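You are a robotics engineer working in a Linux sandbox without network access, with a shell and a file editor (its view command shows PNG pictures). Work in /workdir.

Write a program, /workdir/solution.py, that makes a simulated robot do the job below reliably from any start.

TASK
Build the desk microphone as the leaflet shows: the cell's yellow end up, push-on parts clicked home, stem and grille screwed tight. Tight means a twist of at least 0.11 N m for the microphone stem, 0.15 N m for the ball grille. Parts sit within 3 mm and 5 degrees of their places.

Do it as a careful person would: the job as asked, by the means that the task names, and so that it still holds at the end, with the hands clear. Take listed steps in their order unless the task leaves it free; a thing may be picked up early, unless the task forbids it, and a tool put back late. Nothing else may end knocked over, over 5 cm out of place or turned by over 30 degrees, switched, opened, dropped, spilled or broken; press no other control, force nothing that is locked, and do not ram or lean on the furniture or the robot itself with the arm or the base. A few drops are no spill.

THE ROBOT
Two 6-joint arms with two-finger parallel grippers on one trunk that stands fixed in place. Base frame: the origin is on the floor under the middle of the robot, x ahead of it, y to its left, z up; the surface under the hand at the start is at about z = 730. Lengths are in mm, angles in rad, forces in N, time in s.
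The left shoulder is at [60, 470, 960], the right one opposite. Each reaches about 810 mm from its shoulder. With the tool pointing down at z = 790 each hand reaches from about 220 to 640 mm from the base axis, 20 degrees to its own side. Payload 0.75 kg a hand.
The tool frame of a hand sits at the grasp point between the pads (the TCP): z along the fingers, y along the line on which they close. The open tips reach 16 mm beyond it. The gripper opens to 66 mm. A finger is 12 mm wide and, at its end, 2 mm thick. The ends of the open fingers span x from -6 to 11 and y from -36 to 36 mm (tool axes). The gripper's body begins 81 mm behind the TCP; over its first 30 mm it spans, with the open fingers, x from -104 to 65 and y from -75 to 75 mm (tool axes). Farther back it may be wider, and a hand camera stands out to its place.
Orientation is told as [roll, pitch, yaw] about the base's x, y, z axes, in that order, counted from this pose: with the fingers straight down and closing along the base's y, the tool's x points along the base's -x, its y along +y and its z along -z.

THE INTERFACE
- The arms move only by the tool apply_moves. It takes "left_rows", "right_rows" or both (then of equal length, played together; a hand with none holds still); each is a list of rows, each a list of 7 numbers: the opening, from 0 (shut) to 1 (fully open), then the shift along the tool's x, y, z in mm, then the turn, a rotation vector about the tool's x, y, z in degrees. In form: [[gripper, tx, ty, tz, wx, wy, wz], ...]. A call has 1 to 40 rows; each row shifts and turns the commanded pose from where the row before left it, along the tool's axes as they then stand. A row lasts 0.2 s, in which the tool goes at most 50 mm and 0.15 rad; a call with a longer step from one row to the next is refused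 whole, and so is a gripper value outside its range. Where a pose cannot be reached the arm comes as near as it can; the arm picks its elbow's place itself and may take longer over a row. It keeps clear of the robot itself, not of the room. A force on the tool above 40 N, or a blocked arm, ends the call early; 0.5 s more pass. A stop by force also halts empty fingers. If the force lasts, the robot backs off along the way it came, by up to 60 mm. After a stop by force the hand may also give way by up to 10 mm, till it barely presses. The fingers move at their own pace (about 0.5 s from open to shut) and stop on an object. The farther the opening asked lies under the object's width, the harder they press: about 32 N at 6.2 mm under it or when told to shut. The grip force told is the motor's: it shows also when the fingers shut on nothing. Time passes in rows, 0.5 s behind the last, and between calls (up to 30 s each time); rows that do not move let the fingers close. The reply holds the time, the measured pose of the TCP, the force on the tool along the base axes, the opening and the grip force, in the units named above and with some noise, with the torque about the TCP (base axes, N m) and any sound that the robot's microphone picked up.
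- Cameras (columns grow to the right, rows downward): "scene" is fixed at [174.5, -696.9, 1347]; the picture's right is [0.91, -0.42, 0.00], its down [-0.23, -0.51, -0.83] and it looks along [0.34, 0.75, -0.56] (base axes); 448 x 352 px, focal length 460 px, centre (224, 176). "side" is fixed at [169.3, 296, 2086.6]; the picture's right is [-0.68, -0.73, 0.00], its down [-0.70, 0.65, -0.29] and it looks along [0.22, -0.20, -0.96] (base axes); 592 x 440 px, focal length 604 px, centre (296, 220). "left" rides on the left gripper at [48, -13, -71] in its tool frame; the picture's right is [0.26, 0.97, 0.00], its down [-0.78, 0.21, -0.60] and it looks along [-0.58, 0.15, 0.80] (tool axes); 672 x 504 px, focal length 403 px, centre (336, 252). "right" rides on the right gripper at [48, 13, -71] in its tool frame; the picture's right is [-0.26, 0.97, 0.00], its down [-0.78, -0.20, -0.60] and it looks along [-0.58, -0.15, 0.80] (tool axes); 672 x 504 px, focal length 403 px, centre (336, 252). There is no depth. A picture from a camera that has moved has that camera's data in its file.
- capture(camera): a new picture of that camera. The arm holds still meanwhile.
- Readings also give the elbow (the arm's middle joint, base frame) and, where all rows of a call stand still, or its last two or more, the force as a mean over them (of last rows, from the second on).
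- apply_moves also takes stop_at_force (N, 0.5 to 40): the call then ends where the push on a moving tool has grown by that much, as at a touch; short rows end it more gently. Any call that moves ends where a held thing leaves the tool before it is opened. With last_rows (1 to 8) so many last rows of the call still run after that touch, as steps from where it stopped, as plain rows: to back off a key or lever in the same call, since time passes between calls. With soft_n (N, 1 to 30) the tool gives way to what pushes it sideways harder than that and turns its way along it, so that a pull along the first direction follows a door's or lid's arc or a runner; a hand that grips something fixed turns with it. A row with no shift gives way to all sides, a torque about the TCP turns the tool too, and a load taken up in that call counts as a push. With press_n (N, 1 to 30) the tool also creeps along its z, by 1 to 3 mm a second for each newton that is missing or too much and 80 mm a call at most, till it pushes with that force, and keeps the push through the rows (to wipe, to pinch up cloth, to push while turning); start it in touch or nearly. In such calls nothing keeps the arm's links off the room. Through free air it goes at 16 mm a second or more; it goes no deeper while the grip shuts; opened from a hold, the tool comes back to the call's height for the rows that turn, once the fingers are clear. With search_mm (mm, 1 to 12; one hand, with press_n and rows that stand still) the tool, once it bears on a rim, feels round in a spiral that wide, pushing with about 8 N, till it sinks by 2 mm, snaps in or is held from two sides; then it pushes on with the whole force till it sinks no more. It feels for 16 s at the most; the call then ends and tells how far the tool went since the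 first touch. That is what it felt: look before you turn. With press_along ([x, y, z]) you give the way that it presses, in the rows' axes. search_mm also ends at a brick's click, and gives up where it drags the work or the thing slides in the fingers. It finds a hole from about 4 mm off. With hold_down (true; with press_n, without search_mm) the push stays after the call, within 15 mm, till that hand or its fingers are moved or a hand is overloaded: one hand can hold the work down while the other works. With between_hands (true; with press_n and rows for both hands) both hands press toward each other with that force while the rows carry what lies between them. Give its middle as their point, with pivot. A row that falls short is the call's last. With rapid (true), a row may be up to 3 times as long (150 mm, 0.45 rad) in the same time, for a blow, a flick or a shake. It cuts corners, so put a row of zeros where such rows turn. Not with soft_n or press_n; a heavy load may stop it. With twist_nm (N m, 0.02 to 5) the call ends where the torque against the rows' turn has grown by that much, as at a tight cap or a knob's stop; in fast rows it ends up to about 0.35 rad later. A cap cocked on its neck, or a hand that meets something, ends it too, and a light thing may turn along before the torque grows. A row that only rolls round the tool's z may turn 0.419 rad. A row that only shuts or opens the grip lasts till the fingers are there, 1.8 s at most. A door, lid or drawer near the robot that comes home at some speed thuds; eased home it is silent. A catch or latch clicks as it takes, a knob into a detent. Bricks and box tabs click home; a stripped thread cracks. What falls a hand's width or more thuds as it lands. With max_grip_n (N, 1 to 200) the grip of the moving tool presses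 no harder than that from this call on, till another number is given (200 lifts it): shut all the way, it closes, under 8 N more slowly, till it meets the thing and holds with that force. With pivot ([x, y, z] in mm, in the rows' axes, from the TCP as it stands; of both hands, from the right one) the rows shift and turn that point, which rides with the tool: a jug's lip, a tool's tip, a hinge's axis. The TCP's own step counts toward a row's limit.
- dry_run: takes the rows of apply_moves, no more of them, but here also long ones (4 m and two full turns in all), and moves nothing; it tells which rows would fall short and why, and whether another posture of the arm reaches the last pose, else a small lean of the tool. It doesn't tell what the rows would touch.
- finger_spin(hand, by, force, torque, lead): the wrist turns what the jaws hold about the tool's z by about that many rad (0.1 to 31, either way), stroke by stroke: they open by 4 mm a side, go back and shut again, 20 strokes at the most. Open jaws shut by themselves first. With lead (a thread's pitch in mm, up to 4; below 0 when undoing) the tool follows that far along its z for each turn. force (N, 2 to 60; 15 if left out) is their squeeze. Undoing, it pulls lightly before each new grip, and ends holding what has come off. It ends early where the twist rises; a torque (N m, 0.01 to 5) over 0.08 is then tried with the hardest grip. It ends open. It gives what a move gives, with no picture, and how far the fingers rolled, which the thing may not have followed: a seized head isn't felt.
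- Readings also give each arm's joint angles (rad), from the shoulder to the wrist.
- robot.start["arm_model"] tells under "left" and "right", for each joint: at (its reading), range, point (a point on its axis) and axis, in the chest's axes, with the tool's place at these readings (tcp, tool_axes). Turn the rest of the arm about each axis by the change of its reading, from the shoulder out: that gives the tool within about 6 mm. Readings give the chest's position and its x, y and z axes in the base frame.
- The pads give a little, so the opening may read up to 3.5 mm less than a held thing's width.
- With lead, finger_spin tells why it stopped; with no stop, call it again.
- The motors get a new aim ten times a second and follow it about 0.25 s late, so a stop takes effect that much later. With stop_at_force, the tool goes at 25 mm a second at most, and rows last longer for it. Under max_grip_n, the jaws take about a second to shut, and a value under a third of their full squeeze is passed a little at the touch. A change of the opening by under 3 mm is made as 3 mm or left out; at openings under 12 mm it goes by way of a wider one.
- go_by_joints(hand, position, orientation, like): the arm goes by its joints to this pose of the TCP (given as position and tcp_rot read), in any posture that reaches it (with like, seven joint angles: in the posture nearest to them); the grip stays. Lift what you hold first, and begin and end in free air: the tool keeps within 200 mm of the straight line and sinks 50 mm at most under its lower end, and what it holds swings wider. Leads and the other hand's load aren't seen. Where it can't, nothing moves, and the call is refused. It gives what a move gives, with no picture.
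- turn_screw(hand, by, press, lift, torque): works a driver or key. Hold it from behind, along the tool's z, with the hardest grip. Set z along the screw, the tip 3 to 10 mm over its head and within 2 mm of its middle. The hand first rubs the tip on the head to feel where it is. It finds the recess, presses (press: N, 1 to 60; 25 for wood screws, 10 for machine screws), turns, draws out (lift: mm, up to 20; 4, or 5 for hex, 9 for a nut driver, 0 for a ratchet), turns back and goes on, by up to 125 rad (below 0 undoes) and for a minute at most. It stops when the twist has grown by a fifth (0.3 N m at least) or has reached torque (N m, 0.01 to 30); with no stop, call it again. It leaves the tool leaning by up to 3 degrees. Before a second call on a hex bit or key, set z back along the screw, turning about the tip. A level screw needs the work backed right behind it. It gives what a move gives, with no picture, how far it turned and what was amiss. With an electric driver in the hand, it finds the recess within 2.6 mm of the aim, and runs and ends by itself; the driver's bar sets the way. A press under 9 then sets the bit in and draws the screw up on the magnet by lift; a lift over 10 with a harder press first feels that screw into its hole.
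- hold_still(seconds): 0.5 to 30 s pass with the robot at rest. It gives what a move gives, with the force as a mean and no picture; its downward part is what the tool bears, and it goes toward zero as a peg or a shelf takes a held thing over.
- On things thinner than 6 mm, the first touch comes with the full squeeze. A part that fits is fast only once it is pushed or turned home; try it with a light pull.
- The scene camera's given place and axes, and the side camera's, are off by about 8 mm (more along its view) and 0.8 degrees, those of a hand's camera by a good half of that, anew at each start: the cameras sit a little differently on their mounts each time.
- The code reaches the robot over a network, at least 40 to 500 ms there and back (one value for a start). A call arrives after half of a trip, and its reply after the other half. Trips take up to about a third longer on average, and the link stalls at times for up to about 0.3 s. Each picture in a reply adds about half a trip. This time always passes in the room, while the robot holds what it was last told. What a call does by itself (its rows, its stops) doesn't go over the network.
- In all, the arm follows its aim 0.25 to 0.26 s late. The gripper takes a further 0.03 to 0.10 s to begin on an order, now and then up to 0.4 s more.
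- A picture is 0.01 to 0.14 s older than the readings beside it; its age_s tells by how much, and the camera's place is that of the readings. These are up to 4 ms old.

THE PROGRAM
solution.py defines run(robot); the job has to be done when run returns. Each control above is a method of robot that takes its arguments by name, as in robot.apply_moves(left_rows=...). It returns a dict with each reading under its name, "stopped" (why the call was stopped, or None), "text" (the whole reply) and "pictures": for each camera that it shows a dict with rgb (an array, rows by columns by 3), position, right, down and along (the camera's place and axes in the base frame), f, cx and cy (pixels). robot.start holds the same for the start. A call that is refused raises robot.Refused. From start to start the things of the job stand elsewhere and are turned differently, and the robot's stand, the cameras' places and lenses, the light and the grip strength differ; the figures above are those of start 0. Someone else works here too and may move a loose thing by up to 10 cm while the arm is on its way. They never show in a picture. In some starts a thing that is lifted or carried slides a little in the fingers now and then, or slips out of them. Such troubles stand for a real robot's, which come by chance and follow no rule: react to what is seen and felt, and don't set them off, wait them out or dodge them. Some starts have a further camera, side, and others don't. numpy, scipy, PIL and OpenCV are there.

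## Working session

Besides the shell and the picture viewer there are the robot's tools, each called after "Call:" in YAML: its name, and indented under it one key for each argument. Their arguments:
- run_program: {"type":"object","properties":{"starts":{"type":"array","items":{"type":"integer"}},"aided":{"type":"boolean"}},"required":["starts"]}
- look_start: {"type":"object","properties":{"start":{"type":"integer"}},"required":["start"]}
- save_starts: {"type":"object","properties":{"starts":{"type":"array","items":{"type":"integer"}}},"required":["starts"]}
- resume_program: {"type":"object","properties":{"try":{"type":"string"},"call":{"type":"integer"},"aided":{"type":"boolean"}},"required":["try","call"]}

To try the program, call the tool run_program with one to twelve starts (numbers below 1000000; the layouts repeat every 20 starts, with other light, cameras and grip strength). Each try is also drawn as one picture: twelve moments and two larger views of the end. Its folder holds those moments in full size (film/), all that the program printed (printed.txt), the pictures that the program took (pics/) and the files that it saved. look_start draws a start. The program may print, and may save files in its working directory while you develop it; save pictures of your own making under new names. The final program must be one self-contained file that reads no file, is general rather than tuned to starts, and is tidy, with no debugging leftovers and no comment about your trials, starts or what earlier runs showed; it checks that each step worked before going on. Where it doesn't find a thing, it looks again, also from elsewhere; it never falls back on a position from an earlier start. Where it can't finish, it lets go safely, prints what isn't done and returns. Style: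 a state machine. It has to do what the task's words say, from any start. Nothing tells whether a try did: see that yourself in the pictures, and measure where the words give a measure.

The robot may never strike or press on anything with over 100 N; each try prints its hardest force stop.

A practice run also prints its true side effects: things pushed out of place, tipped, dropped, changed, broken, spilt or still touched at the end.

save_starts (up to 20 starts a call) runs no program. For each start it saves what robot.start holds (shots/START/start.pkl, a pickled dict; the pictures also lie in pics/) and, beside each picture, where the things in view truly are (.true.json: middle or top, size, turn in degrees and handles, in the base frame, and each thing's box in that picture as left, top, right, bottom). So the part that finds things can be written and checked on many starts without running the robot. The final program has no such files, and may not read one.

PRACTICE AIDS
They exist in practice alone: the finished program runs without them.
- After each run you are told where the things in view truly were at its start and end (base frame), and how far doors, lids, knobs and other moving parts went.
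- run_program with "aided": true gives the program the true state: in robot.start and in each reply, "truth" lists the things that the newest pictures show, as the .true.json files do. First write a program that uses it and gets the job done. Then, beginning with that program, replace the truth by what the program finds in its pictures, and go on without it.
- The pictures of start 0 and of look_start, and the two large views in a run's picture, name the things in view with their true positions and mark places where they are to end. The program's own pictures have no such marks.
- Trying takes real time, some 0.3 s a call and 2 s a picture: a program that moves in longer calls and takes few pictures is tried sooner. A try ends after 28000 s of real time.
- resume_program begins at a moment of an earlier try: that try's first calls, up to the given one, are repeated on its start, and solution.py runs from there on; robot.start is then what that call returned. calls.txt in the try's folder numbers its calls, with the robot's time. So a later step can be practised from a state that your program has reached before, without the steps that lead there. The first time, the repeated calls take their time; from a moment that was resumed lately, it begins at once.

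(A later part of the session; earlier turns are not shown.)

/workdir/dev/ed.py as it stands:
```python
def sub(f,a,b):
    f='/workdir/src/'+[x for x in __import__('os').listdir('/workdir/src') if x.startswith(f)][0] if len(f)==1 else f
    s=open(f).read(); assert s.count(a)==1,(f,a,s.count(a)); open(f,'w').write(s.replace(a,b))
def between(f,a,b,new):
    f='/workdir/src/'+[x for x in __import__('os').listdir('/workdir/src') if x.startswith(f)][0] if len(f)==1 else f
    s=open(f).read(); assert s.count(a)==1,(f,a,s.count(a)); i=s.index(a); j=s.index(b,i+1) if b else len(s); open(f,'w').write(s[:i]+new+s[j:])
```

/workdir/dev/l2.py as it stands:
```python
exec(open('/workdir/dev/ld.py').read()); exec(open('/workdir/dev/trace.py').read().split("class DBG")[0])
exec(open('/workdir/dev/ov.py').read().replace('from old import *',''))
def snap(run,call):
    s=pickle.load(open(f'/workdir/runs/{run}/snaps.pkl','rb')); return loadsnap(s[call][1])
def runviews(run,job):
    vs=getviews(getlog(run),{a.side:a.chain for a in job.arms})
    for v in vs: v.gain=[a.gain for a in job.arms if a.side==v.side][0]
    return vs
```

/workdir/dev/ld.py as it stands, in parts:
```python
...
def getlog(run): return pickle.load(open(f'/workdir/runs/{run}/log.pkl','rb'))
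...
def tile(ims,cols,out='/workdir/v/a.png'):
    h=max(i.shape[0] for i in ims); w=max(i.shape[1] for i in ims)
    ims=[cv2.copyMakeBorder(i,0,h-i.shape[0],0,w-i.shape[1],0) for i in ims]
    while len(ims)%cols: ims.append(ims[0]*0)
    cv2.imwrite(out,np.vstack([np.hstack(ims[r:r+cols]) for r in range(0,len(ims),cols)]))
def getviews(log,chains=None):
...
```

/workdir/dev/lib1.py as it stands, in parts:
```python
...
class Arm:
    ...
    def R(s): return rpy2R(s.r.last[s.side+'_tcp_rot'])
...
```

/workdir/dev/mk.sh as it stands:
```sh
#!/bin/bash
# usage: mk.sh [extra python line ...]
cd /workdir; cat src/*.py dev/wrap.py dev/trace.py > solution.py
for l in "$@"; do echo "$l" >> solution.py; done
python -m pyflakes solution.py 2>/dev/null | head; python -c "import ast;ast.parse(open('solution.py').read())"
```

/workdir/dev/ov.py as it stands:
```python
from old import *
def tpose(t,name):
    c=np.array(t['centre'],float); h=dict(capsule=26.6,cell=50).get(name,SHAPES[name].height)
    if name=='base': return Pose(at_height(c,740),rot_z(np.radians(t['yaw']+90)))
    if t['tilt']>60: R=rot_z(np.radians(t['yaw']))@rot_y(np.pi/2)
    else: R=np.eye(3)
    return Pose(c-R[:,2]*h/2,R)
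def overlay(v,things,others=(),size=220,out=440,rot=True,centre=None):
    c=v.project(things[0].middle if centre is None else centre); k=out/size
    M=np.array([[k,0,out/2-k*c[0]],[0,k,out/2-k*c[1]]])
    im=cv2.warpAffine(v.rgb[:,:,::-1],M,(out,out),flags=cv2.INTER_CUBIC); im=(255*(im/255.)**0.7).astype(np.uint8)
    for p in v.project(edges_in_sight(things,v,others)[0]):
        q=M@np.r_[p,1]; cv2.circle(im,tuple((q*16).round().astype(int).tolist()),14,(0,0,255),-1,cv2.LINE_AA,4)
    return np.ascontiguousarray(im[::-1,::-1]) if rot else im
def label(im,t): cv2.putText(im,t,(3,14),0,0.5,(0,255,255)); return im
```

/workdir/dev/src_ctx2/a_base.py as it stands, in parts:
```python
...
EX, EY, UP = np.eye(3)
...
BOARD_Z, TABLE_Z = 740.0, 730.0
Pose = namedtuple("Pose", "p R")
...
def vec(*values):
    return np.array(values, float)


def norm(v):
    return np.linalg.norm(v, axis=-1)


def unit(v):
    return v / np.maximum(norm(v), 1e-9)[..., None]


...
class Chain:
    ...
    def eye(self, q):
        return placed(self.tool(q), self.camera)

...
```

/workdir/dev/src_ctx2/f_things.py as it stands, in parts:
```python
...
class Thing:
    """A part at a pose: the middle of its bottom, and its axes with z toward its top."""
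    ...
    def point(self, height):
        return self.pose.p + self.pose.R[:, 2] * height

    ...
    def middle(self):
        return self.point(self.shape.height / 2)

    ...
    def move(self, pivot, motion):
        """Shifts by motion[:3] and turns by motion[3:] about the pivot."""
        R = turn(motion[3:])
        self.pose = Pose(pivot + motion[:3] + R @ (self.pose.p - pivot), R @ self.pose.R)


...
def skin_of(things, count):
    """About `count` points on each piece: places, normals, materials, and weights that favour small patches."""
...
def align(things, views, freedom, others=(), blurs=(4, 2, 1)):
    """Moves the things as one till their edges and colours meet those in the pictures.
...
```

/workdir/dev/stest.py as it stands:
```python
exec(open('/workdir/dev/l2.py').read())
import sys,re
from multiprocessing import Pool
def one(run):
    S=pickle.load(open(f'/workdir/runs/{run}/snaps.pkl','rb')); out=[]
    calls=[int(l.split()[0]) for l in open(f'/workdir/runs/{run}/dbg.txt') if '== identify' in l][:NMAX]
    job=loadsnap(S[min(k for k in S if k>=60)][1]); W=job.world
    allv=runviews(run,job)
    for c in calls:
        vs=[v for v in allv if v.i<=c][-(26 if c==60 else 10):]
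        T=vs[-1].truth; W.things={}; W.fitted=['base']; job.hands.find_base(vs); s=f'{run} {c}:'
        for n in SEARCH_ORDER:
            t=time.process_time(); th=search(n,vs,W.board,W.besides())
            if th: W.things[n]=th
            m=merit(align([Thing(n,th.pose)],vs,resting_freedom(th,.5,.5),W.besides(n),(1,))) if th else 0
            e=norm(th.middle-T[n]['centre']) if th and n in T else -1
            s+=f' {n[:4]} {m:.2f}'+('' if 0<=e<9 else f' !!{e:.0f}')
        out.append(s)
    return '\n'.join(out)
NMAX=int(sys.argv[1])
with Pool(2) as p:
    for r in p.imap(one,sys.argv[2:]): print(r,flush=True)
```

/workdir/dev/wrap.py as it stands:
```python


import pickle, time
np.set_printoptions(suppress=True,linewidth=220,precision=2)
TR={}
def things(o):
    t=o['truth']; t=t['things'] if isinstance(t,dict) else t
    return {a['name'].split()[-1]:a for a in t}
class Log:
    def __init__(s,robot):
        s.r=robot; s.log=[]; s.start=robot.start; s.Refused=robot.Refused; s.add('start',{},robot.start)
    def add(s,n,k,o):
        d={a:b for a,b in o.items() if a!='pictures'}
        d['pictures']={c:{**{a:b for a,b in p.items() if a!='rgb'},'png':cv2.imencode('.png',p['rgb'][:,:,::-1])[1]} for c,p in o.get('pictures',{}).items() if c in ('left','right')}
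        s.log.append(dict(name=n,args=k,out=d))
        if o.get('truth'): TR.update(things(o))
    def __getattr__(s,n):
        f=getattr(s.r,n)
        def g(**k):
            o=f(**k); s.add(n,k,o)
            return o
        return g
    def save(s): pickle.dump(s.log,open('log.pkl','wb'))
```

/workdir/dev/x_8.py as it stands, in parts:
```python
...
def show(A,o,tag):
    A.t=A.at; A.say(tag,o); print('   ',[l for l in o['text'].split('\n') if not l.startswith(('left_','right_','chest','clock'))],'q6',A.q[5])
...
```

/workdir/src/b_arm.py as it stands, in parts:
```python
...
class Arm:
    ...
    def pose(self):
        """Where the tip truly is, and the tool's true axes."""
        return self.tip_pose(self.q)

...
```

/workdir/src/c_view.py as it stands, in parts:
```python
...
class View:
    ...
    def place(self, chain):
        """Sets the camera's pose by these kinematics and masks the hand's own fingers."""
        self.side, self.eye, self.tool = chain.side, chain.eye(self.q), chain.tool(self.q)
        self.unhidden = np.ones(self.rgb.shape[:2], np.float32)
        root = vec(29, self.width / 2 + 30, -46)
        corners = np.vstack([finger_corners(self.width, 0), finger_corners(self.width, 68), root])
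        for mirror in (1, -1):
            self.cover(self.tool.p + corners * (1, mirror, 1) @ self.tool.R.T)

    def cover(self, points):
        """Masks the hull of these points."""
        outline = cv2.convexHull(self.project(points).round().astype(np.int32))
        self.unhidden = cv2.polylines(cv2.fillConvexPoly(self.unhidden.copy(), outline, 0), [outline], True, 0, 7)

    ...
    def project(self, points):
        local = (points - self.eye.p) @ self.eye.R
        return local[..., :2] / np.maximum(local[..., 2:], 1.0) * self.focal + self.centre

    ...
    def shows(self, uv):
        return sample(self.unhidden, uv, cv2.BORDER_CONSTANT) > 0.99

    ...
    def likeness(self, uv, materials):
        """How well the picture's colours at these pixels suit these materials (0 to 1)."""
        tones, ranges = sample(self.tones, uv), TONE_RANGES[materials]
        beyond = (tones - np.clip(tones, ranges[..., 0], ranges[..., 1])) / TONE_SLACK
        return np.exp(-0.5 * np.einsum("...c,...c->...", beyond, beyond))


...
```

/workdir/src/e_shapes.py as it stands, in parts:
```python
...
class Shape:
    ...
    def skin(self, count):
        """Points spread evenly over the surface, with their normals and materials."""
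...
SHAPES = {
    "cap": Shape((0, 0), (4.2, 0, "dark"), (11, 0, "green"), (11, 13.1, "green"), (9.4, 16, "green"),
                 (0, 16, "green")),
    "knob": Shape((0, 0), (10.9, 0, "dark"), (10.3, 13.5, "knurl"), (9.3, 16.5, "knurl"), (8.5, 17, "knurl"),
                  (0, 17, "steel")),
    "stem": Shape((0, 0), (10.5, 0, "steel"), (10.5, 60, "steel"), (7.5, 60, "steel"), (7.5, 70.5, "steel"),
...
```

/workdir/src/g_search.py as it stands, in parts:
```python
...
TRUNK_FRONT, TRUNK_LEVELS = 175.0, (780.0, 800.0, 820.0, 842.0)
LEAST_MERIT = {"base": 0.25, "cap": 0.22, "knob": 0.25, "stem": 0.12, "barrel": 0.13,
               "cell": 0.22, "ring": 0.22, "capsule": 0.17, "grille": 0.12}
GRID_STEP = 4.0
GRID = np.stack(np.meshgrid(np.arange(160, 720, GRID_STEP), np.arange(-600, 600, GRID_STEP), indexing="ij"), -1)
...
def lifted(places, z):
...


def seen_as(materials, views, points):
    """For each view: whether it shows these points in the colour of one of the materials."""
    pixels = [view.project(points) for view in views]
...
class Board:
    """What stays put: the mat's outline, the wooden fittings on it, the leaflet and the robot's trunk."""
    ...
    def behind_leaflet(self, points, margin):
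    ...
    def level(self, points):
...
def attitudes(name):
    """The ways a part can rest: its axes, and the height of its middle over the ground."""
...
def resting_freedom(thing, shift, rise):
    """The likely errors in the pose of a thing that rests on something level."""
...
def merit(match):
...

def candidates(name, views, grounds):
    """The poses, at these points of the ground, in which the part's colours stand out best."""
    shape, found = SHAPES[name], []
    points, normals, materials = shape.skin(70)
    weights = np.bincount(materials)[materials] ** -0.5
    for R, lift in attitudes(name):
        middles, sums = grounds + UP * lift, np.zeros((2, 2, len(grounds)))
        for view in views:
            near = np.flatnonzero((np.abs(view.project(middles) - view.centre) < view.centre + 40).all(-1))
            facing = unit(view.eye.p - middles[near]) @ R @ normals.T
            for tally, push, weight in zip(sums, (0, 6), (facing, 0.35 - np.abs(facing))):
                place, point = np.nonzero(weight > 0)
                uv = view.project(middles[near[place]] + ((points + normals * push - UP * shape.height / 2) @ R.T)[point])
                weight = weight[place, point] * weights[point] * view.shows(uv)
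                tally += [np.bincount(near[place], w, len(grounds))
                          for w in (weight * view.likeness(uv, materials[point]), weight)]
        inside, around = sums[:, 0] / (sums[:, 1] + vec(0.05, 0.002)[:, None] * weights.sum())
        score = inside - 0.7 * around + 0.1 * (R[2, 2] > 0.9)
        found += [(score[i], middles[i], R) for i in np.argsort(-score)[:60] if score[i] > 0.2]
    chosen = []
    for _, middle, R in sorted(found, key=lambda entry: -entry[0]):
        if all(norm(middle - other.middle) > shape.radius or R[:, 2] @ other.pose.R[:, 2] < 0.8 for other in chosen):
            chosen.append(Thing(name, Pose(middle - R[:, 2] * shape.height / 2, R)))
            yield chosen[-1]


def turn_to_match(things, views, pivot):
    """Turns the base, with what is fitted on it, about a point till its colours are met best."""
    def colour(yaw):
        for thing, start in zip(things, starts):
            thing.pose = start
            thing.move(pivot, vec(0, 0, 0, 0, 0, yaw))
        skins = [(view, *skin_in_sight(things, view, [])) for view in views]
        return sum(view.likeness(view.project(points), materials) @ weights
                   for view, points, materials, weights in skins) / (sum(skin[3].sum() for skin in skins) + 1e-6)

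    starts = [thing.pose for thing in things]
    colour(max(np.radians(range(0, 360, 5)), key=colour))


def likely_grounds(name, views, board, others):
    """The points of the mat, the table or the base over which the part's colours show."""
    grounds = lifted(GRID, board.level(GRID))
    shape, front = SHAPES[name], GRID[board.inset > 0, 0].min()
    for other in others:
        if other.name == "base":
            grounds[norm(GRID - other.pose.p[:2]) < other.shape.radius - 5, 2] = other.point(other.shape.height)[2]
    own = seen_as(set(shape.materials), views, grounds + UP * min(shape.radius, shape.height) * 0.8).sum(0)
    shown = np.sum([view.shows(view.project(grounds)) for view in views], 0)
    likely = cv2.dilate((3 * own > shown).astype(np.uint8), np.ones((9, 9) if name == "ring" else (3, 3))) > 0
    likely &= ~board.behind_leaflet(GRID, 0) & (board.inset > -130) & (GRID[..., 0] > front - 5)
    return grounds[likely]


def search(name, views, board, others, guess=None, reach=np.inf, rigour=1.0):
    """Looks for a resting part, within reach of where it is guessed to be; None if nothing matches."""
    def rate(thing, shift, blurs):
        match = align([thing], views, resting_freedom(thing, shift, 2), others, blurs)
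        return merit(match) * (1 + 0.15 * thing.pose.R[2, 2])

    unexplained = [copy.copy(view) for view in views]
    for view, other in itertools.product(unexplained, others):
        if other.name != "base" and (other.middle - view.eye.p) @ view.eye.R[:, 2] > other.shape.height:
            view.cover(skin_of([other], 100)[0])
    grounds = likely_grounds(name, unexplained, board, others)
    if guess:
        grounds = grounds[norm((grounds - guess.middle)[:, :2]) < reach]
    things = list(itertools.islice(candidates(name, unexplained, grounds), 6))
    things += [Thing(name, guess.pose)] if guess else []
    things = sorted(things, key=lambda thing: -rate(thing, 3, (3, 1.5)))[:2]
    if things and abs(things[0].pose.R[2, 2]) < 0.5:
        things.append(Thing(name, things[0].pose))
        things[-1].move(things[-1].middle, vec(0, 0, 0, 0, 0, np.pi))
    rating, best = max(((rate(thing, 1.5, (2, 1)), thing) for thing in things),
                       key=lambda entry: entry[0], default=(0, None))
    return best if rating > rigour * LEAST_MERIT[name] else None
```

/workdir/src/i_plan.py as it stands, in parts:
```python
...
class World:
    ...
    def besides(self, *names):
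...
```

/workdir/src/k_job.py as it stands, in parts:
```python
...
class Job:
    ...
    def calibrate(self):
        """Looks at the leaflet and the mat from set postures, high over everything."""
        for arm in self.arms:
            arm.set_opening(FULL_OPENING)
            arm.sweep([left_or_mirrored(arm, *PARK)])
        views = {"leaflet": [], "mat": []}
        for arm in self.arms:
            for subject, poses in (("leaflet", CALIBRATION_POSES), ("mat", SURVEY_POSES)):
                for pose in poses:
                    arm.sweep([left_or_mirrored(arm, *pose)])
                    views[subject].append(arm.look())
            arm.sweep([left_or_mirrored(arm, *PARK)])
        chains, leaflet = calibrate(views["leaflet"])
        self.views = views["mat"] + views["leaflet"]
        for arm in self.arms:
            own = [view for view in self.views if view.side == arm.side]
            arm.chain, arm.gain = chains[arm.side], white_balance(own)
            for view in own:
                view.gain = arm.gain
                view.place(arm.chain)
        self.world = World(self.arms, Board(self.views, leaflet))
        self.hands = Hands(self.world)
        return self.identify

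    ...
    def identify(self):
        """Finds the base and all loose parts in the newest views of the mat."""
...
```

```bash
cd /workdir && cat > dev/t.py <<'EOF'
exec(open('/workdir/dev/l2.py').read())
job=snap('034_start19',105); W=job.world
allv=runviews('034_start19',job); ims=[]
others=W.besides('knob')
for lo,hi in ((0,60),(81,105)):
  vs=[v for v in allv if lo<v.i<=hi]
  k=Thing('knob',tpose(dict(centre=[371,343,741],tilt=90,yaw=92),'knob'))
  m=align([k],vs,resting_freedom(k,3,2)); print('true start',k.middle,k.pose.R[:,2],'%.2f %.2f %d'%m,merit(m))
  un=[copy.copy(v) for v in vs]
  for view, other in itertools.product(un, others):
        if other.name != "base" and (other.middle - view.eye.p) @ view.eye.R[:, 2] > other.shape.height:
            view.cover(skin_of([other], 100)[0])
  g=likely_grounds('knob',un,W.board,others); print(len(g))
  for c in itertools.islice(candidates('knob',un,g),10):
    p=c.middle; m=align([c],vs,resting_freedom(c,3,2),others,(3,1.5)); print('  ',p,c.pose.R[:,2],'%.2f %.2f %d'%m)
    vv=[v for v in vs if v.shows(v.project(c.middle)[None])[0]]
    if vv: ims.append(label(overlay(min(vv,key=lambda v:norm(v.eye.p-c.middle)),[c],size=90,out=200),f'{merit(m):.2f}'))
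tile(ims,5)
EOF
OMP_NUM_THREADS=1 python dev/t.py
```

```text
true start [370.4 343.3 741.4] [-0.  1. -0.] 0.53 0.69 142 0.29862883327990297
5050
   [372.  344.  738.5] [0. 0. 1.] 0.38 0.74 163
   [360.  -36.  773.7] [0. 0. 1.] 0.11 0.86 275
   [460.    4.  748.5] [0. 0. 1.] 0.48 0.85 131
   [372.  344.  740.9] [ 1.   0.1 -0. ] 0.30 0.72 136
   [ 552.  -252.   748.5] [0. 0. 1.] 0.09 0.55 309
   [372.  344.  740.9] [-0.  1. -0.] 0.57 0.69 143
   [432.  -64.  773.7] [0. 0. 1.] 0.04 0.79 571
   [424.  -44.  773.7] [0. 0. 1.] 0.03 0.79 531
   [448.   12.  748.5] [0. 0. 1.] 0.37 0.88 130
   [360.  -24.  773.7] [0. 0. 1.] 0.09 0.80 282
true start [370.8 343.7 740.2] [-0.  1. -0.] 0.50 0.70 146 0.2923056151653949
3142
   [372.  344.  738.5] [0. 0. 1.] 0.35 0.74 170
   [ 552.  -252.   748.5] [0. 0. 1.] 0.11 0.76 50
   [456.  -96.  773.7] [0. 0. 1.] 0.11 0.81 74
   [356.  -44.  773.7] [0. 0. 1.] 0.07 0.84 130
   [356.  -56.  773.7] [0. 0. 1.] 0.06 0.84 125
   [ 444.  -108.   773.7] [0. 0. 1.] 0.04 0.84 80
   [ 424.  -112.   773.7] [0. 0. 1.] 0.00 0.91 91
   [356.  -36.  748.5] [0. 0. 1.] 0.38 0.92 49
   [464.  -84.  773.7] [0. 0. 1.] 0.12 0.72 71
   [ 540.  -220.   748.5] [0. 0. 1.] 0.01 0.77 30
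```

View /workdir/v/a.png

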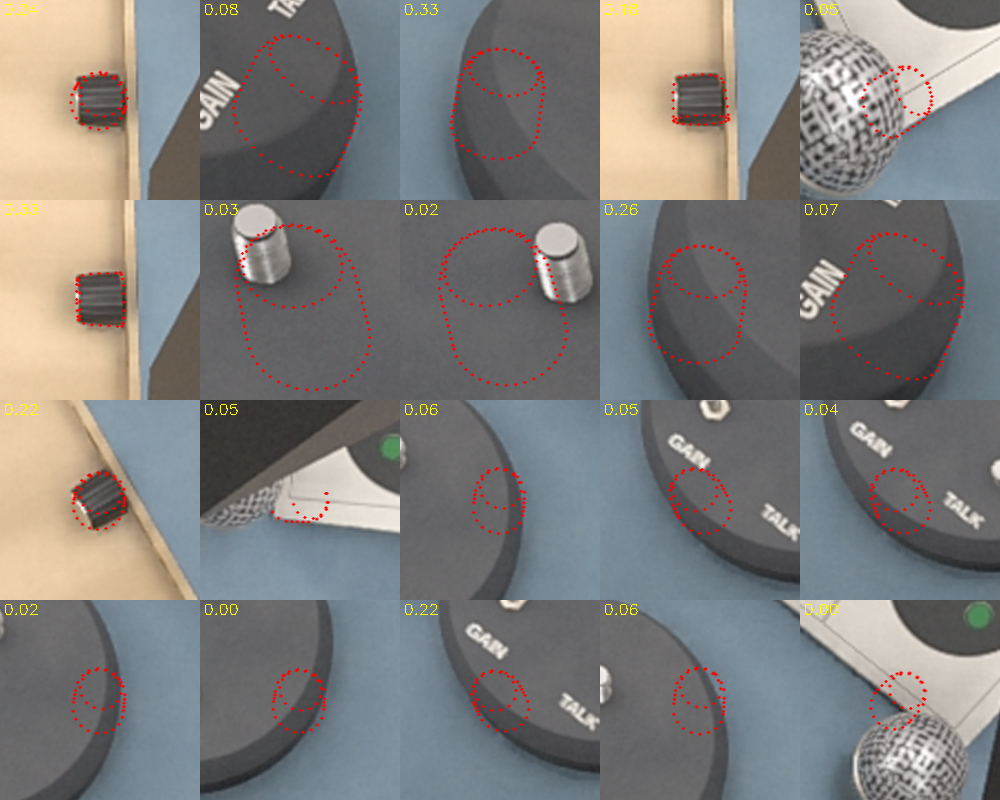

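```bash
cd /workdir && python - <<'EOF'
exec(open('/workdir/dev/ed.py').read())
between('g','def likely_grounds(',None,'''def likely_grounds(name, views, board, others):
    """The points of the mat, the table or the base's top over which the part's colours show."""
    grounds, shape = lifted(GRID, board.level(GRID)), SHAPES[name]
    own = seen_as(set(shape.materials), views, grounds + UP * min(shape.radius, shape.height) * 0.8).sum(0)
    shown = np.sum([view.shows(view.project(grounds)) for view in views], 0)
    likely = cv2.dilate((3 * own > shown).astype(np.uint8), np.ones((9, 9) if name == "ring" else (3, 3))) > 0
    likely &= ~board.behind_leaflet(GRID, 0) & (board.inset > -130) & (GRID[..., 0] > GRID[board.inset > 0, 0].min())
    for base in (other for other in others if other.name == "base"):
        gap = norm(GRID - base.pose.p[:2]) - base.shape.radius
        grounds[gap < -7, 2] = base.point(base.shape.height)[2]
        likely = (gap < -7) | likely & (gap > 7)
    return grounds[likely]


def without(things, views):
    """Copies of the views in which these things are masked."""
    views = [copy.copy(view) for view in views]
    for view, thing in itertools.product(views, things):
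        if (thing.middle - view.eye.p) @ view.eye.R[:, 2] > thing.shape.height + thing.shape.radius:
            view.cover(skin_of([thing], 200)[0])
    return views


def search(name, views, board, others, guess=None, reach=np.inf, rigour=1.0):
    """Looks for a resting part, within reach of where it is guessed to be; None if nothing matches."""
    def rate(thing, shift, blurs):
        match = align([thing], views, resting_freedom(thing, shift, 2), others, blurs)
        return merit(match) * (1 + 0.15 * thing.pose.R[2, 2])

    unexplained = without(others, views)
    grounds = likely_grounds(name, unexplained, board, others)
    if guess:
        grounds = grounds[norm((grounds - guess.middle)[:, :2]) < reach]
    low = grounds[:, 2] <= BOARD_Z
    things = [*itertools.islice(candidates(name, unexplained, grounds[low]), 6),
              *itertools.islice(candidates(name, views, grounds[~low]), 2)]
    things += [Thing(name, guess.pose)] if guess else []
    things = sorted(things, key=lambda thing: -rate(thing, 3, (3, 1.5)))[:2]
    if things and abs(things[0].pose.R[2, 2]) < 0.5:
        things.append(Thing(name, things[0].pose))
        things[-1].move(things[-1].middle, vec(0, 0, 0, 0, 0, np.pi))
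    rating, best = max(((rate(thing, 1.5, (2, 1)), thing) for thing in things),
                       key=lambda entry: entry[0], default=(0, None))
    return best if rating > rigour * LEAST_MERIT[name] else None
''')
sub('g','"knob": 0.25','"knob": 0.2')
EOF
export OMP_NUM_THREADS=1 OPENBLAS_NUM_THREADS=1; sed -i '1i import os; os.environ["OMP_NUM_THREADS"]="1"; os.environ["OPENBLAS_NUM_THREADS"]="1"' dev/l2.py; sed -i 's/^def one(run):/def one(run):\n    cv2.setNumThreads(1)/' dev/stest.py; time python dev/stest.py 3 034_start19 034_start12 034_start0 034_start8
```

```text
034_start19 60: barr 0.34 gril 0.28 stem 0.32 ring 0.58 cap 0.56 cell 0.44 caps 0.26 knob 0.30
034_start19 81: barr 0.30 gril 0.25 stem 0.25 ring 0.59 cap 0.38 cell 0.35 caps 0.26 knob 0.00 !!-1
034_start19 105: barr 0.25 gril 0.21 stem 0.25 ring 0.54 cap 0.53 cell 0.41 caps 0.30 knob 0.19
034_start12 60: barr 0.36 gril 0.27 stem 0.27 ring 0.50 cap 0.50 cell 0.39 caps 0.28 knob 0.44
034_start12 153: barr 0.32 gril 0.26 stem 0.34 ring 0.52 cap 0.40 cell 0.39 caps 0.17 knob 0.29
034_start12 211: barr 0.21 gril 0.15 !!393 stem 0.31 ring 0.46 cap 0.47 cell 0.41 caps 0.24 knob 0.41
034_start0 60: barr 0.30 gril 0.25 stem 0.29 ring 0.58 cap 0.53 cell 0.38 caps 0.28 knob 0.48
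034_start8 60: barr 0.30 gril 0.25 stem 0.29 ring 0.60 cap 0.52 cell 0.40 caps 0.31 knob 0.47
real	4m12.653s
user	8m8.916s
sys	0m3.035s
```

```bash
cd /workdir && dev/mk.sh
```

```text
(no output)
```

Call:
run_program:
  starts: [12,19,21,22,24,25,27,29,30,33]
  aided: true

```text
start 12: the simulator could not run this start; take another

start 19: the simulator could not run this start; take another

start 21: the simulator could not run this start; take another

start 22: the simulator could not run this start; take another

start 24: the simulator could not run this start; take another

start 25: the simulator could not run this start; take another

start 27: the simulator could not run this start; take another

start 29: the simulator could not run this start; take another

start 30: the simulator could not run this start; take another

start 33: the simulator could not run this start; take another
```

```bash
cd /workdir; dev/sum.sh 036 | cut -c1-900
```

```text
--- 036_start12

--- 036_start19

--- 036_start21

--- 036_start22

--- 036_start24

--- 036_start25

--- 036_start27

--- 036_start29

--- 036_start30

--- 036_start33
```

```bash
cd /workdir && ls -la runs/036_start12 runs/036_start33; tail -3 runs/036_start12/calls.txt runs/036_start12/printed.txt 2>/dev/null | cut -c1-300; wc -l runs/036*/dbg.txt; free -m; df -h /workdir /tmp | cat; du -sh runs; ps aux --sort=-rss | head -5 | cut -c1-200; dmesg 2>/dev/null | tail -5
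```

```text
runs/036_start12:
total 120
drwxr-xr-x  4 agent agent  4096 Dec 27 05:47 .
drwxr-xr-x 68 agent agent  4096 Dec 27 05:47 ..
drwxr-xr-x  2 agent agent  4096 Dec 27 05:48 .link
-rw-r--r--  1 agent agent    47 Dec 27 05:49 dbg.txt
drwxr-xr-x  2 agent agent  4096 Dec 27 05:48 pics
-rw-r--r--  1 agent agent     0 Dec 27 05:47 printed.txt
-rw-r--r--  1 agent agent 99812 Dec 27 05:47 solution.py

runs/036_start33:
total 120
drwxr-xr-x  4 agent agent  4096 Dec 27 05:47 .
drwxr-xr-x 68 agent agent  4096 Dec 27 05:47 ..
drwxr-xr-x  2 agent agent  4096 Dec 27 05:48 .link
-rw-r--r--  1 agent agent    47 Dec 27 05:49 dbg.txt
drwxr-xr-x  2 agent agent  4096 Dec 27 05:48 pics
-rw-r--r--  1 agent agent     0 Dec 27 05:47 printed.txt
-rw-r--r--  1 agent agent 99812 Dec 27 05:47 solution.py
   2 runs/036_start12/dbg.txt
   4 runs/036_start19/dbg.txt
   4 runs/036_start21/dbg.txt
   2 runs/036_start22/dbg.txt
   5 runs/036_start24/dbg.txt
   6 runs/036_start25/dbg.txt
   4 runs/036_start27/dbg.txt
   4 runs/036_start29/dbg.txt
   6 runs/036_start30/dbg.txt
   2 runs/036_start33/dbg.txt
  39 total
               total        used        free      shared  buff/cache   available
Mem:            3984         323        3721          13         127        3661
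Swap:              0           0           0
Filesystem      Size  Used Avail Use% Mounted on
/dev/vda        252G  4.6G   77G   6% /
/dev/vda        252G  4.6G   77G   6% /
3.0G	runs
USER       PID %CPU %MEM    VSZ   RSS TTY      STAT START   TIME COMMAND
root         1  0.4  0.3  67184 14816 ?        S<Ll 00:58   1:14 /process_api --firecracker-init --addr 0.0.0.0:2024 --max-ws-buffer-size 32768 --block-local-connections --log-vsock-port 5002 --contro
agent    19087  0.0  0.1   7112  4188 ?        R    06:00   0:00 ps aux --sort=-rss
agent      445  0.0  0.0   6056  3520 ?        Ss   00:58   0:00 bash /dev/fd/3
```

```bash
cd /workdir && rm -rf runs/036*/pics runs/0[012]*/pics runs/0[012]*/film; cat > dev/prof2.py <<'EOF'
exec(open('/workdir/dev/l2.py').read())
import resource,cProfile,pstats
cv2.setNumThreads(1)
def rss(t): print(t,resource.getrusage(resource.RUSAGE_SELF).ru_maxrss//1024,'MB',f'{time.process_time():.0f}s')
run='034_start0'; job=snap(run,60); W=job.world; log=getlog(run)[:61]
vs=getviews(log,{a.side:a.chain for a in job.arms}); del log
for v in vs: v.gain=[a.gain for a in job.arms if a.side==v.side][0]
rss('loaded')
calibrate([copy.copy(v) for v in vs[:8]+vs[13:21]]); rss('calibrated')
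Board(vs,W.board.leaflet); rss('board')
job.views=vs; W.things={}
pr=cProfile.Profile(); pr.enable(); job.identify(); pr.disable(); rss('identified')
print({n:t.middle.round(1).tolist() for n,t in W.things.items()})
pstats.Stats(pr).sort_stats('tottime').print_stats(12)
EOF
python dev/prof2.py | cut -c1-330 | grep -v "^$"
```

```text
loaded 187 MB 1s
calibrated 321 MB 9s
board 321 MB 9s
identified 588 MB 116s
{'base': [470.3, 46.5, 752.2], 'barrel': [353.0, 126.3, 755.7], 'grille': [568.8, -221.6, 766.7], 'stem': [361.8, 357.0, 751.1], 'ring': [363.8, -160.5, 743.9], 'cap': [336.2, 20.5, 747.3], 'cell': [500.6, -332.6, 762.8], 'capsule': [389.8, -60.6, 753.6], 'knob': [429.5, 278.5, 748.7]}
         16704143 function calls (16687664 primitive calls) in 106.837 seconds
   Ordered by: internal time
   List reduced from 235 to 12 due to restriction <12>
   ncalls  tottime  percall  cumtime  percall filename:lineno(function)
       77   22.681    0.295   71.069    0.923 /workdir/src/g_search.py:82(candidates)
    68292   20.892    0.000   20.892    0.000 /workdir/src/c_view.py:69(project)
    69046   13.777    0.000   13.777    0.000 {remap}
    30441   10.775    0.000   28.338    0.001 /workdir/src/c_view.py:101(likeness)
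    39796    4.390    0.000    4.390    0.000 {built-in method numpy._core._multiarray_umath.c_einsum}
   104026    4.301    0.000    4.301    0.000 {method 'nonzero' of 'numpy.ndarray' objects}
   629511    3.348    0.000    3.348    0.000 {method 'reduce' of 'numpy.ufunc' objects}
       79    3.343    0.042   32.280    0.409 /workdir/src/f_things.py:82(align)
    76024    3.301    0.000   10.001    0.000 /workdir/src/e_shapes.py:28(hides)
   246022    1.225    0.000    2.434    0.000 /workdir/src/e_shapes.py:79(revolve)
```

```bash
cd /workdir && python - <<'EOF'
exec(open('/workdir/dev/ed.py').read())
sub('c','self.unhidden = np.ones(self.rgb.shape[:2], np.float32)','self.unhidden = np.full(self.rgb.shape[:2], 255, np.uint8)')
sub('c','cv2.BORDER_CONSTANT) > 0.99','cv2.BORDER_CONSTANT) == 255')
sub('k','''        self.views = views["mat"] + views["leaflet"]
        for arm in self.arms:
            own = [view for view in self.views if view.side == arm.side]''','''        self.views, everything = views["mat"], views["mat"] + views["leaflet"]
        for arm in self.arms:
            own = [view for view in everything if view.side == arm.side]''')
sub('k','Board(self.views, leaflet)','Board(everything, leaflet)')
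between('g','def candidates(','def turn_to_match(','''def prominence(shape, R, middles, views):
    """How well a shape's colours, and not those around it, show with its middle at each of these points."""
    points, normals, materials = shape.skin(70)
    weights, sums = np.bincount(materials)[materials] ** -0.5, np.zeros((2, 2, len(middles)))
    for view in views:
        near = np.flatnonzero((np.abs(view.project(middles) - view.centre) < view.centre + 40).all(-1))
        facing = unit(view.eye.p - middles[near]) @ R @ normals.T
        for tally, push, weight in zip(sums, (0, 6), (facing, 0.35 - np.abs(facing))):
            place, point = np.nonzero(weight > 0)
            offsets = (points + normals * push - UP * shape.height / 2) @ R.T
            uv = view.project(middles[near[place]] + offsets[point])
            weight = weight[place, point] * weights[point] * view.shows(uv)
            tally += [np.bincount(near[place], w, len(middles))
                      for w in (weight * view.likeness(uv, materials[point]), weight)]
    inside, around = sums[:, 0] / (sums[:, 1] + vec(0.05, 0.002)[:, None] * weights.sum())
    return inside - 0.7 * around + 0.1 * (R[2, 2] > 0.9)


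def candidates(name, views, grounds):
    """The distinct poses, at these points of the ground, in which the part stands out best."""
    shape, found, chosen = SHAPES[name], [], []
    coarse = grounds[(grounds[:, :2] % (2 * GRID_STEP) == 0).all(1)]
    for R, lift in attitudes(name):
        best = coarse[np.argsort(-prominence(shape, R, coarse + UP * lift, views))[:12]]
        middles = grounds[(np.abs(grounds[:, None] - best) <= GRID_STEP).all(2).any(1)] + UP * lift
        found += [(score, middle, R) for score, middle in zip(prominence(shape, R, middles, views), middles)
                  if score > 0.2]
    for _, middle, R in sorted(found, key=lambda entry: -entry[0]):
        if all(norm(middle - other.middle) > shape.radius or R[:, 2] @ other.pose.R[:, 2] < 0.8 for other in chosen):
            chosen.append(Thing(name, Pose(middle - R[:, 2] * shape.height / 2, R)))
            yield chosen[-1]


''')
sub('/workdir/dev/prof2.py','job.views=vs;','job.views=vs=vs[8:13]+vs[21:];')
sub('/workdir/dev/stest.py','''vs=[v for v in allv if v.i<=c][-(26 if c==60 else 10):]''','''vs=allv[8:13]+allv[21:26] if c==60 else [v for v in allv if v.i<=c][-10:]''')
sub('/workdir/dev/stest.py',"T=vs[-1].truth","T=[v for v in allv if v.i<=c][-1].truth")
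sub('/workdir/dev/stest.py',"s+=f' {n[:4]} {m:.2f}'","s+=f' {n[:4]} {m:.2f}/{e:.0f}'")
EOF
python dev/prof2.py | cut -c1-330 | grep -v "^$" | head -6; time python dev/stest.py 1 034_start19 034_start12 034_start0 034_start8 034_start3 034_start6 028_start0 028_start6 028_start11
```

```text
loaded 163 MB 1s
calibrated 283 MB 9s
board 296 MB 10s
identified 310 MB 33s
{'base': [470.4, 46.6, 751.8], 'barrel': [352.7, 126.5, 754.9], 'grille': [569.3, -222.3, 766.1], 'stem': [362.1, 357.0, 750.3], 'ring': [363.7, -160.5, 744.3], 'cap': [336.0, 20.6, 747.3], 'cell': [500.1, -332.9, 763.3], 'capsule': [389.4, -61.1, 751.7], 'knob': [429.5, 278.6, 748.4]}
         7258559 function calls (7252173 primitive calls) in 24.444 seconds
034_start19 60: barr 0.30/5 gril 0.27/6 stem 0.29/4 ring 0.56/3 cap 0.51/4 cell 0.36/4 caps 0.26/3 knob 0.26/5
034_start12 60: barr 0.36/5 gril 0.25/5 stem 0.31/3 ring 0.53/5 cap 0.46/5 cell 0.41/6 caps 0.23/7 knob 0.40/4
034_start0 60: barr 0.27/5 gril 0.22/5 stem 0.30/4 ring 0.54/5 cap 0.47/5 cell 0.39/6 caps 0.27/6 knob 0.40/4
034_start8 60: barr 0.30/6 gril 0.25/4 stem 0.31/5 ring 0.60/4 cap 0.48/4 cell 0.29/4 caps 0.32/4 knob 0.32/4
034_start3 60: barr 0.25/6 gril 0.25/7 stem 0.29/4 ring 0.57/6 cap 0.49/6 cell 0.37/6 caps 0.36/6 knob 0.47/6
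034_start6 60: barr 0.27/5 gril 0.24/4 stem 0.31/5 ring 0.56/3 cap 0.51/5 cell 0.44/4 caps 0.33/4 knob 0.40/5
028_start0 60: barr 0.26/5 gril 0.23/5 stem 0.30/5 ring 0.54/5 cap 0.47/5 cell 0.38/6 caps 0.28/6 knob 0.40/5
028_start6 60: barr 0.27/5 gril 0.24/4 stem 0.30/5 ring 0.56/3 cap 0.50/5 cell 0.44/4 caps 0.33/4 knob 0.40/5
028_start11 60: barr 0.26/3 gril 0.14/6 stem 0.22/8 ring 0.58/3 cap 0.51/3 cell 0.43/4 caps 0.38/3 knob 0.41/3
real	1m51.772s
user	3m15.087s
sys	0m0.862s
```

```bash
cd /workdir && rm -rf runs/036*; dev/mk.sh
```

```text
(no output)
```

Call:
run_program:
  starts: [12,19,21,22,24,25,27]
  aided: true

```text
start 12: the program ran to its end; ended at 1321 s after 925 calls; force stops 0; side effects: none; picture: runs/037_start12/film.png
truly, at the start (base frame, mm): microphone cell middle [485.0, -333.0, 765.0], turned -21.0 degrees; channel colour ring middle [562.0, -311.0, 745.0], turned -43.0 degrees; gain wheel knob middle [418.0, -5.0, 748.0], turned -123.0 degrees; talk button cap middle [436.0, 127.0, 748.0], turned -21.0 degrees; microphone stem middle [560.0, 368.0, 750.0], turned -7.0 degrees; microphone barrel middle [521.0, 152.0, 756.0], turned -161.0 degrees; ball grille middle [552.0, -191.0, 768.0], turned 124.0 degrees; microphone capsule middle [390.0, -319.0, 753.0], turned 180.0 degrees; microphone base middle [523.0, 0.0, 758.0], turned -90.0 degrees; microphone work board middle [578.0, 0.0, 750.0], turned -90.0 degrees; microphone leaflet middle [742.0, 0.0, 873.0], turned -90.0 degrees
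truly, at the end (base frame, mm): microphone cell middle [402.0, 78.0, 893.0], turned -85.0 degrees; channel colour ring middle [402.0, 79.0, 889.0], turned -78.0 degrees; gain wheel knob middle [353.0, 102.0, 774.0], turned 43.0 degrees; talk button cap middle [358.0, 46.0, 773.0], turned -140.0 degrees; microphone stem middle [401.0, 77.0, 800.0], turned 19.0 degrees; microphone barrel middle [402.0, 78.0, 868.0], turned 76.0 degrees; ball grille middle [402.0, 79.0, 922.0], turned 76.0 degrees; microphone capsule middle [402.0, 79.0, 918.0], turned 98.0 degrees
The microphone is built.

start 19: the program ran to its end; ended at 1652 s after 1112 calls; force stops 2, the hardest at 44 N; side effects: none; picture: runs/037_start19/film.png
truly, at the start (base frame, mm): microphone cell middle [351.0, 60.0, 765.0], turned 163.0 degrees; channel colour ring middle [422.0, -234.0, 745.0], turned 149.0 degrees; gain wheel knob middle [375.0, 342.0, 741.0], turned 2.0 degrees; talk button cap middle [450.0, 184.0, 748.0], turned -153.0 degrees; microphone stem middle [508.0, 216.0, 750.0], turned 91.0 degrees; microphone barrel middle [430.0, 262.0, 756.0], turned 39.0 degrees; ball grille middle [505.0, -243.0, 768.0], turned -85.0 degrees; microphone capsule middle [405.0, -404.0, 753.0], turned 150.0 degrees; microphone base middle [423.0, -50.0, 758.0], turned -90.0 degrees; microphone work board middle [478.0, -50.0, 750.0], turned -90.0 degrees; microphone leaflet middle [642.0, -50.0, 873.0], turned -90.0 degrees
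truly, at the end (base frame, mm): microphone cell middle [384.0, -116.0, 809.0], turned -130.0 degrees; channel colour ring middle [384.0, -116.0, 805.0], turned 172.0 degrees; gain wheel knob middle [255.0, 40.0, 774.0], turned 99.0 degrees; talk button cap middle [275.0, -12.0, 773.0], turned -126.0 degrees; microphone stem middle [308.0, 31.0, 800.0], turned 2.0 degrees; microphone barrel middle [384.0, -115.0, 783.0], turned 149.0 degrees; ball grille middle [384.0, -115.0, 842.0], turned 50.0 degrees; microphone capsule middle [384.0, -115.0, 834.0], turned 51.0 degrees
Stopped because the grille does not sit in the hand as it should. Not done: grille.

start 21: the program ran to its end; ended at 944 s after 780 calls; force stops 0; side effects: none; picture: runs/037_start21/film.png
truly, at the start (base frame, mm): microphone cell middle [501.0, -209.0, 765.0], turned -35.0 degrees; channel colour ring middle [339.0, -434.0, 745.0], turned 14.0 degrees; gain wheel knob middle [424.0, 266.0, 748.0], turned -56.0 degrees; talk button cap middle [378.0, 150.0, 748.0], turned 151.0 degrees; microphone stem middle [535.0, 208.0, 750.0], turned -117.0 degrees; microphone barrel middle [303.0, 257.0, 756.0], turned -4.0 degrees; ball grille middle [315.0, -235.0, 768.0], turned -74.0 degrees; microphone capsule middle [293.0, -88.0, 753.0], turned 137.0 degrees; microphone base middle [423.0, -100.0, 758.0], turned -90.0 degrees; microphone work board middle [478.0, -100.0, 750.0], turned -90.0 degrees; microphone leaflet middle [642.0, -100.0, 873.0], turned -90.0 degrees
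truly, at the end (base frame, mm): microphone cell middle [337.0, 64.0, 893.0], turned 53.0 degrees; channel colour ring middle [337.0, 64.0, 889.0], turned 173.0 degrees; gain wheel knob middle [305.0, 21.0, 774.0], turned -147.0 degrees; talk button cap middle [360.0, 16.0, 773.0], turned 154.0 degrees; microphone stem middle [337.0, 64.0, 800.0], turned -99.0 degrees; microphone barrel middle [337.0, 64.0, 868.0], turned -97.0 degrees; ball grille middle [303.0, -114.0, 763.0], turned -91.0 degrees; microphone capsule middle [337.0, 64.0, 918.0], turned -177.0 degrees
Stopped because the grille does not sit in the hand as it should. Not done: grille.

start 22: the program ran to its end; ended at 1131 s after 827 calls; force stops 0; side effects: none; picture: runs/037_start22/film.png
truly, at the start (base frame, mm): microphone cell middle [324.0, -19.0, 765.0], turned -107.0 degrees; channel colour ring middle [319.0, -293.0, 745.0], turned -103.0 degrees; gain wheel knob middle [525.0, 195.0, 748.0], turned 148.0 degrees; talk button cap middle [409.0, 322.0, 748.0], turned 71.0 degrees; microphone stem middle [305.0, 279.0, 750.0], turned -114.0 degrees; microphone barrel middle [400.0, 250.0, 756.0], turned -81.0 degrees; ball grille middle [543.0, -322.0, 768.0], turned 130.0 degrees; microphone capsule middle [464.0, -160.0, 753.0], turned -147.0 degrees; microphone base middle [423.0, -50.0, 758.0], turned -90.0 degrees; microphone work board middle [478.0, -50.0, 750.0], turned -90.0 degrees; microphone leaflet middle [642.0, -50.0, 873.0], turned -90.0 degrees
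truly, at the end (base frame, mm): microphone cell middle [303.0, 44.0, 893.0], turned 65.0 degrees; channel colour ring middle [303.0, 42.0, 889.0], turned 110.0 degrees; gain wheel knob middle [249.0, 46.0, 774.0], turned -4.0 degrees; talk button cap middle [276.0, -3.0, 773.0], turned -95.0 degrees; microphone stem middle [302.0, 44.0, 800.0], turned 72.0 degrees; microphone barrel middle [303.0, 44.0, 868.0], turned 65.0 degrees; ball grille middle [303.0, 44.0, 922.0], turned 129.0 degrees; microphone capsule middle [303.0, 44.0, 918.0], turned -149.0 degrees
The microphone is built.

start 24: the program ran to its end; ended at 1008 s after 814 calls; force stops 0; side effects: none; picture: runs/037_start24/film.png
truly, at the start (base frame, mm): microphone cell middle [467.0, 22.0, 765.0], turned -75.0 degrees; channel colour ring middle [387.0, -350.0, 745.0], turned 45.0 degrees; gain wheel knob middle [451.0, 276.0, 748.0], turned 14.0 degrees; talk button cap middle [457.0, 225.0, 748.0], turned 69.0 degrees; microphone stem middle [420.0, 82.0, 750.0], turned 119.0 degrees; microphone barrel middle [321.0, 233.0, 756.0], turned 45.0 degrees; ball grille middle [431.0, -449.0, 768.0], turned -85.0 degrees; microphone capsule middle [291.0, -384.0, 753.0], turned 120.0 degrees; microphone base middle [423.0, -100.0, 758.0], turned -90.0 degrees; microphone work board middle [478.0, -100.0, 750.0], turned -90.0 degrees; microphone leaflet middle [642.0, -100.0, 873.0], turned -90.0 degrees
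truly, at the end (base frame, mm): microphone cell middle [299.0, 47.0, 893.0], turned -48.0 degrees; channel colour ring middle [299.0, 47.0, 889.0], turned -38.0 degrees; gain wheel knob middle [271.0, -1.0, 774.0], turned -76.0 degrees; talk button cap middle [327.0, 0.0, 773.0], turned 75.0 degrees; microphone stem middle [298.0, 46.0, 800.0], turned 30.0 degrees; microphone barrel middle [298.0, 46.0, 868.0], turned 99.0 degrees; ball grille middle [298.0, 48.0, 922.0], turned -133.0 degrees; microphone capsule middle [298.0, 47.0, 918.0], turned -46.0 degrees
The microphone is built.

start 25: the program ran to its end; ended at 1389 s after 991 calls; force stops 0; side effects: none; picture: runs/037_start25/film.png
truly, at the start (base frame, mm): microphone cell middle [315.0, -240.0, 765.0], turned 123.0 degrees; channel colour ring middle [496.0, -143.0, 745.0], turned -10.0 degrees; gain wheel knob middle [401.0, 316.0, 748.0], turned 76.0 degrees; talk button cap middle [350.0, -128.0, 748.0], turned -48.0 degrees; microphone stem middle [352.0, 328.0, 750.0], turned 140.0 degrees; microphone barrel middle [321.0, 139.0, 756.0], turned -126.0 degrees; ball grille middle [466.0, -317.0, 768.0], turned -21.0 degrees; microphone capsule middle [416.0, -125.0, 753.0], turned -9.0 degrees; microphone base middle [423.0, 0.0, 758.0], turned -90.0 degrees; microphone work board middle [478.0, 0.0, 750.0], turned -90.0 degrees; microphone leaflet middle [642.0, 0.0, 873.0], turned -90.0 degrees
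truly, at the end (base frame, mm): microphone cell middle [305.0, 47.0, 893.0], turned -83.0 degrees; channel colour ring middle [306.0, 47.0, 889.0], turned 52.0 degrees; gain wheel knob middle [257.0, 68.0, 774.0], turned 3.0 degrees; talk button cap middle [262.0, 13.0, 773.0], turned -3.0 degrees; microphone stem middle [305.0, 45.0, 800.0], turned 41.0 degrees; microphone barrel middle [305.0, 46.0, 868.0], turned -33.0 degrees; ball grille middle [305.0, 48.0, 922.0], turned 81.0 degrees; microphone capsule middle [305.0, 48.0, 918.0], turned 74.0 degrees
The microphone is built.

start 27: the program ran to its end; ended at 1032 s after 800 calls; force stops 0; side effects: none; picture: runs/037_start27/film.png
truly, at the start (base frame, mm): microphone cell middle [273.0, -244.0, 765.0], turned -122.0 degrees; channel colour ring middle [443.0, -199.0, 745.0], turned 25.0 degrees; gain wheel knob middle [414.0, 202.0, 748.0], turned -179.0 degrees; talk button cap middle [380.0, 450.0, 748.0], turned 30.0 degrees; microphone stem middle [318.0, 461.0, 750.0], turned -161.0 degrees; microphone barrel middle [278.0, 253.0, 756.0], turned -166.0 degrees; ball grille middle [297.0, -23.0, 768.0], turned -120.0 degrees; microphone capsule middle [282.0, -139.0, 753.0], turned -119.0 degrees; microphone base middle [373.0, 100.0, 758.0], turned -90.0 degrees; microphone work board middle [428.0, 100.0, 750.0], turned -90.0 degrees; microphone leaflet middle [592.0, 100.0, 873.0], turned -90.0 degrees
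truly, at the end (base frame, mm): microphone cell middle [277.0, 103.0, 893.0], turned 129.0 degrees; channel colour ring middle [278.0, 103.0, 889.0], turned -6.0 degrees; gain wheel knob middle [227.0, 119.0, 774.0], turned -64.0 degrees; talk button cap middle [240.0, 64.0, 773.0], turned -74.0 degrees; microphone stem middle [278.0, 102.0, 800.0], turned -131.0 degrees; microphone barrel middle [278.0, 103.0, 868.0], turned -21.0 degrees; ball grille middle [278.0, 103.0, 922.0], turned 154.0 degrees; microphone capsule middle [278.0, 103.0, 918.0], turned 102.0 degrees; microphone base middle [257.0, 97.0, 758.0], turned -76.0 degrees
The microphone is built.
```

```bash
cd /workdir; N=$(ls runs | tail -1 | cut -c1-3); dev/sum.sh $N | cut -c1-900
```

```text
--- 037_start12
| cap@60: F D | knob@98: F D | @133: drag | cap@162: F O C | knob@208: F O C | stem@261: F D F D F O S C | barrel@445: F F D F F D F O C | cell@577: F O C | ring@624: F O C | capsule@681: F O C P C | grille@764: F O S C finish t=1316 n=922
   END cap:z+0 knob:z+0 stem:z+0 barrel:z+0,xy+1+1,t1 cell:z+0,t1 ring:z+0,t1 capsule:z+0,t1 grille:z+0,xy+1+2,t1
--- 037_start19
| cell@60: F D | @97: drag | cap@127: F O C | knob@172: F F [182 the knob is not where it was seen] R SV F F [220 the knob is not where it was seen] R SV F F [258 the knob is not where it was seen] R SV F [291 the knob is not where it was seen] R SV F F [329 the knob is not where it was seen] R SV F F [367 the knob is not where it was seen] R SV F F [405 the knob is not where it was seen] R SV F [438 the knob is not where it was seen] R SV F F O C | stem@517: F D F O S C | barrel@649: F D F O C | cell@746: F O C | ring@801: F O C | capsule@859: F O C P C | grille@948: F O O O [1055 the barrel is not where it was] R D [1064 the right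 arm was stopped: stopped in row 1 (right hand): the force on the tool passed its limit at 44 N (the readings are from after the stop); the commanded pose is now the measured one] R D [1070 the grille does not sit in the hand as it should] R D [1075 the grille
   END cap:z+0 knob:z+0 stem:z+0 barrel:z-85,xy+76-146 cell:z-84 ring:z-84 capsule:z-84 grille:z-80,xy+76-146
--- 037_start21
| @60: drag | cap@93: F [111 the left hand has not got hold of the cap] R SV F O C | knob@189: F O C | stem@254: F D F O S C | barrel@386: F D F D F O C | cell@509: F O C | ring@570: F O C | capsule@622: F O C P C | grille@705: F F [727 the grille does not sit in the hand as it should] R D [733 the grille does not sit in the hand as it should] R D [737 the grille does not sit in the hand as it should] R D [742 the grille does not sit in the hand as it should] R D [746 the grille does not sit in the hand as it should] R D [750 the grille does not sit in the hand as it should] R D [754 the grille does not sit in the hand as it should] R D [758 the grille does not sit in the hand as it should] R D [762 the grille does not sit in the hand as it should] R D [766 the grille does not sit in the hand as it should] D [767 the grille does not sit in the hand as it should]
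   END cap:z+0 knob:z+0 stem:z+0 barrel:z+0,xy+0+0 cell:z+0 ring:z+0 capsule:z+0 grille:z-159,xy-34-178,t90
--- 037_start22
| cell@60: F D | @96: drag | cap@126: F O C | knob@175: F O C | stem@230: F F D F O S C | barrel@374: F F D F O C | cell@474: F O C | ring@524: F O C | capsule@580: F O C P C | grille@681: F O S C finish t=1125 n=824
   END cap:z+0 knob:z+0 stem:z+0 barrel:z+0,xy+1+0 cell:z+0 ring:z+0 capsule:z+0 grille:z+0,xy+1+0
--- 037_start24
| @60: drag | cap@93: F O C | knob@140: F O C | stem@190: F D F O S C | barrel@328: F F D F D F O C | cell@451: F O C | ring@499: F O C | capsule@549: F O C P C | grille@631: F O S C ST C finish t=1003 n=811
   END cap:z+0 knob:z+0 stem:z+0 barrel:z+0,xy+0+0,t1 cell:z+0,t1 ring:z+0,t1 capsule:z+0,t1 grille:z+0,xy+0+2,t1
--- 037_start25
| barrel@60: F [79 the left hand has not got hold of the barrel] R SV F D | @141: drag | cap@171: F O C | knob@218: F O C | stem@268: F D F D F O S C | barrel@434: F O C | cell@489: F O C | ring@551: F O C | capsule@606: F O C P C | grille@700: F O S C ST C ST C ST C ST C finish t=1383 n=988
   END cap:z+0 knob:z+0 stem:z+0 barrel:z+0,xy+0+1,t1 cell:z+0,t1 ring:z+0,t1 capsule:z+0,t1 grille:z+0,xy+0+3,t1
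--- 037_start27
| @60: drag | cap@90: F O C | knob@136: F O C | stem@192: F D F O S C | barrel@330: F D F O C | cell@423: F O C | ring@474: F O C | capsule@550: F O C P C | grille@635: F F F O S C finish t=1027 n=797
   END cap:z+0 knob:z+0 stem:z+0 barrel:z+0,xy+0+1,t1 cell:z+0,t1 ring:z+0,t1 capsule:z+0,t1 grille:z+0,xy+0+1,t1
```

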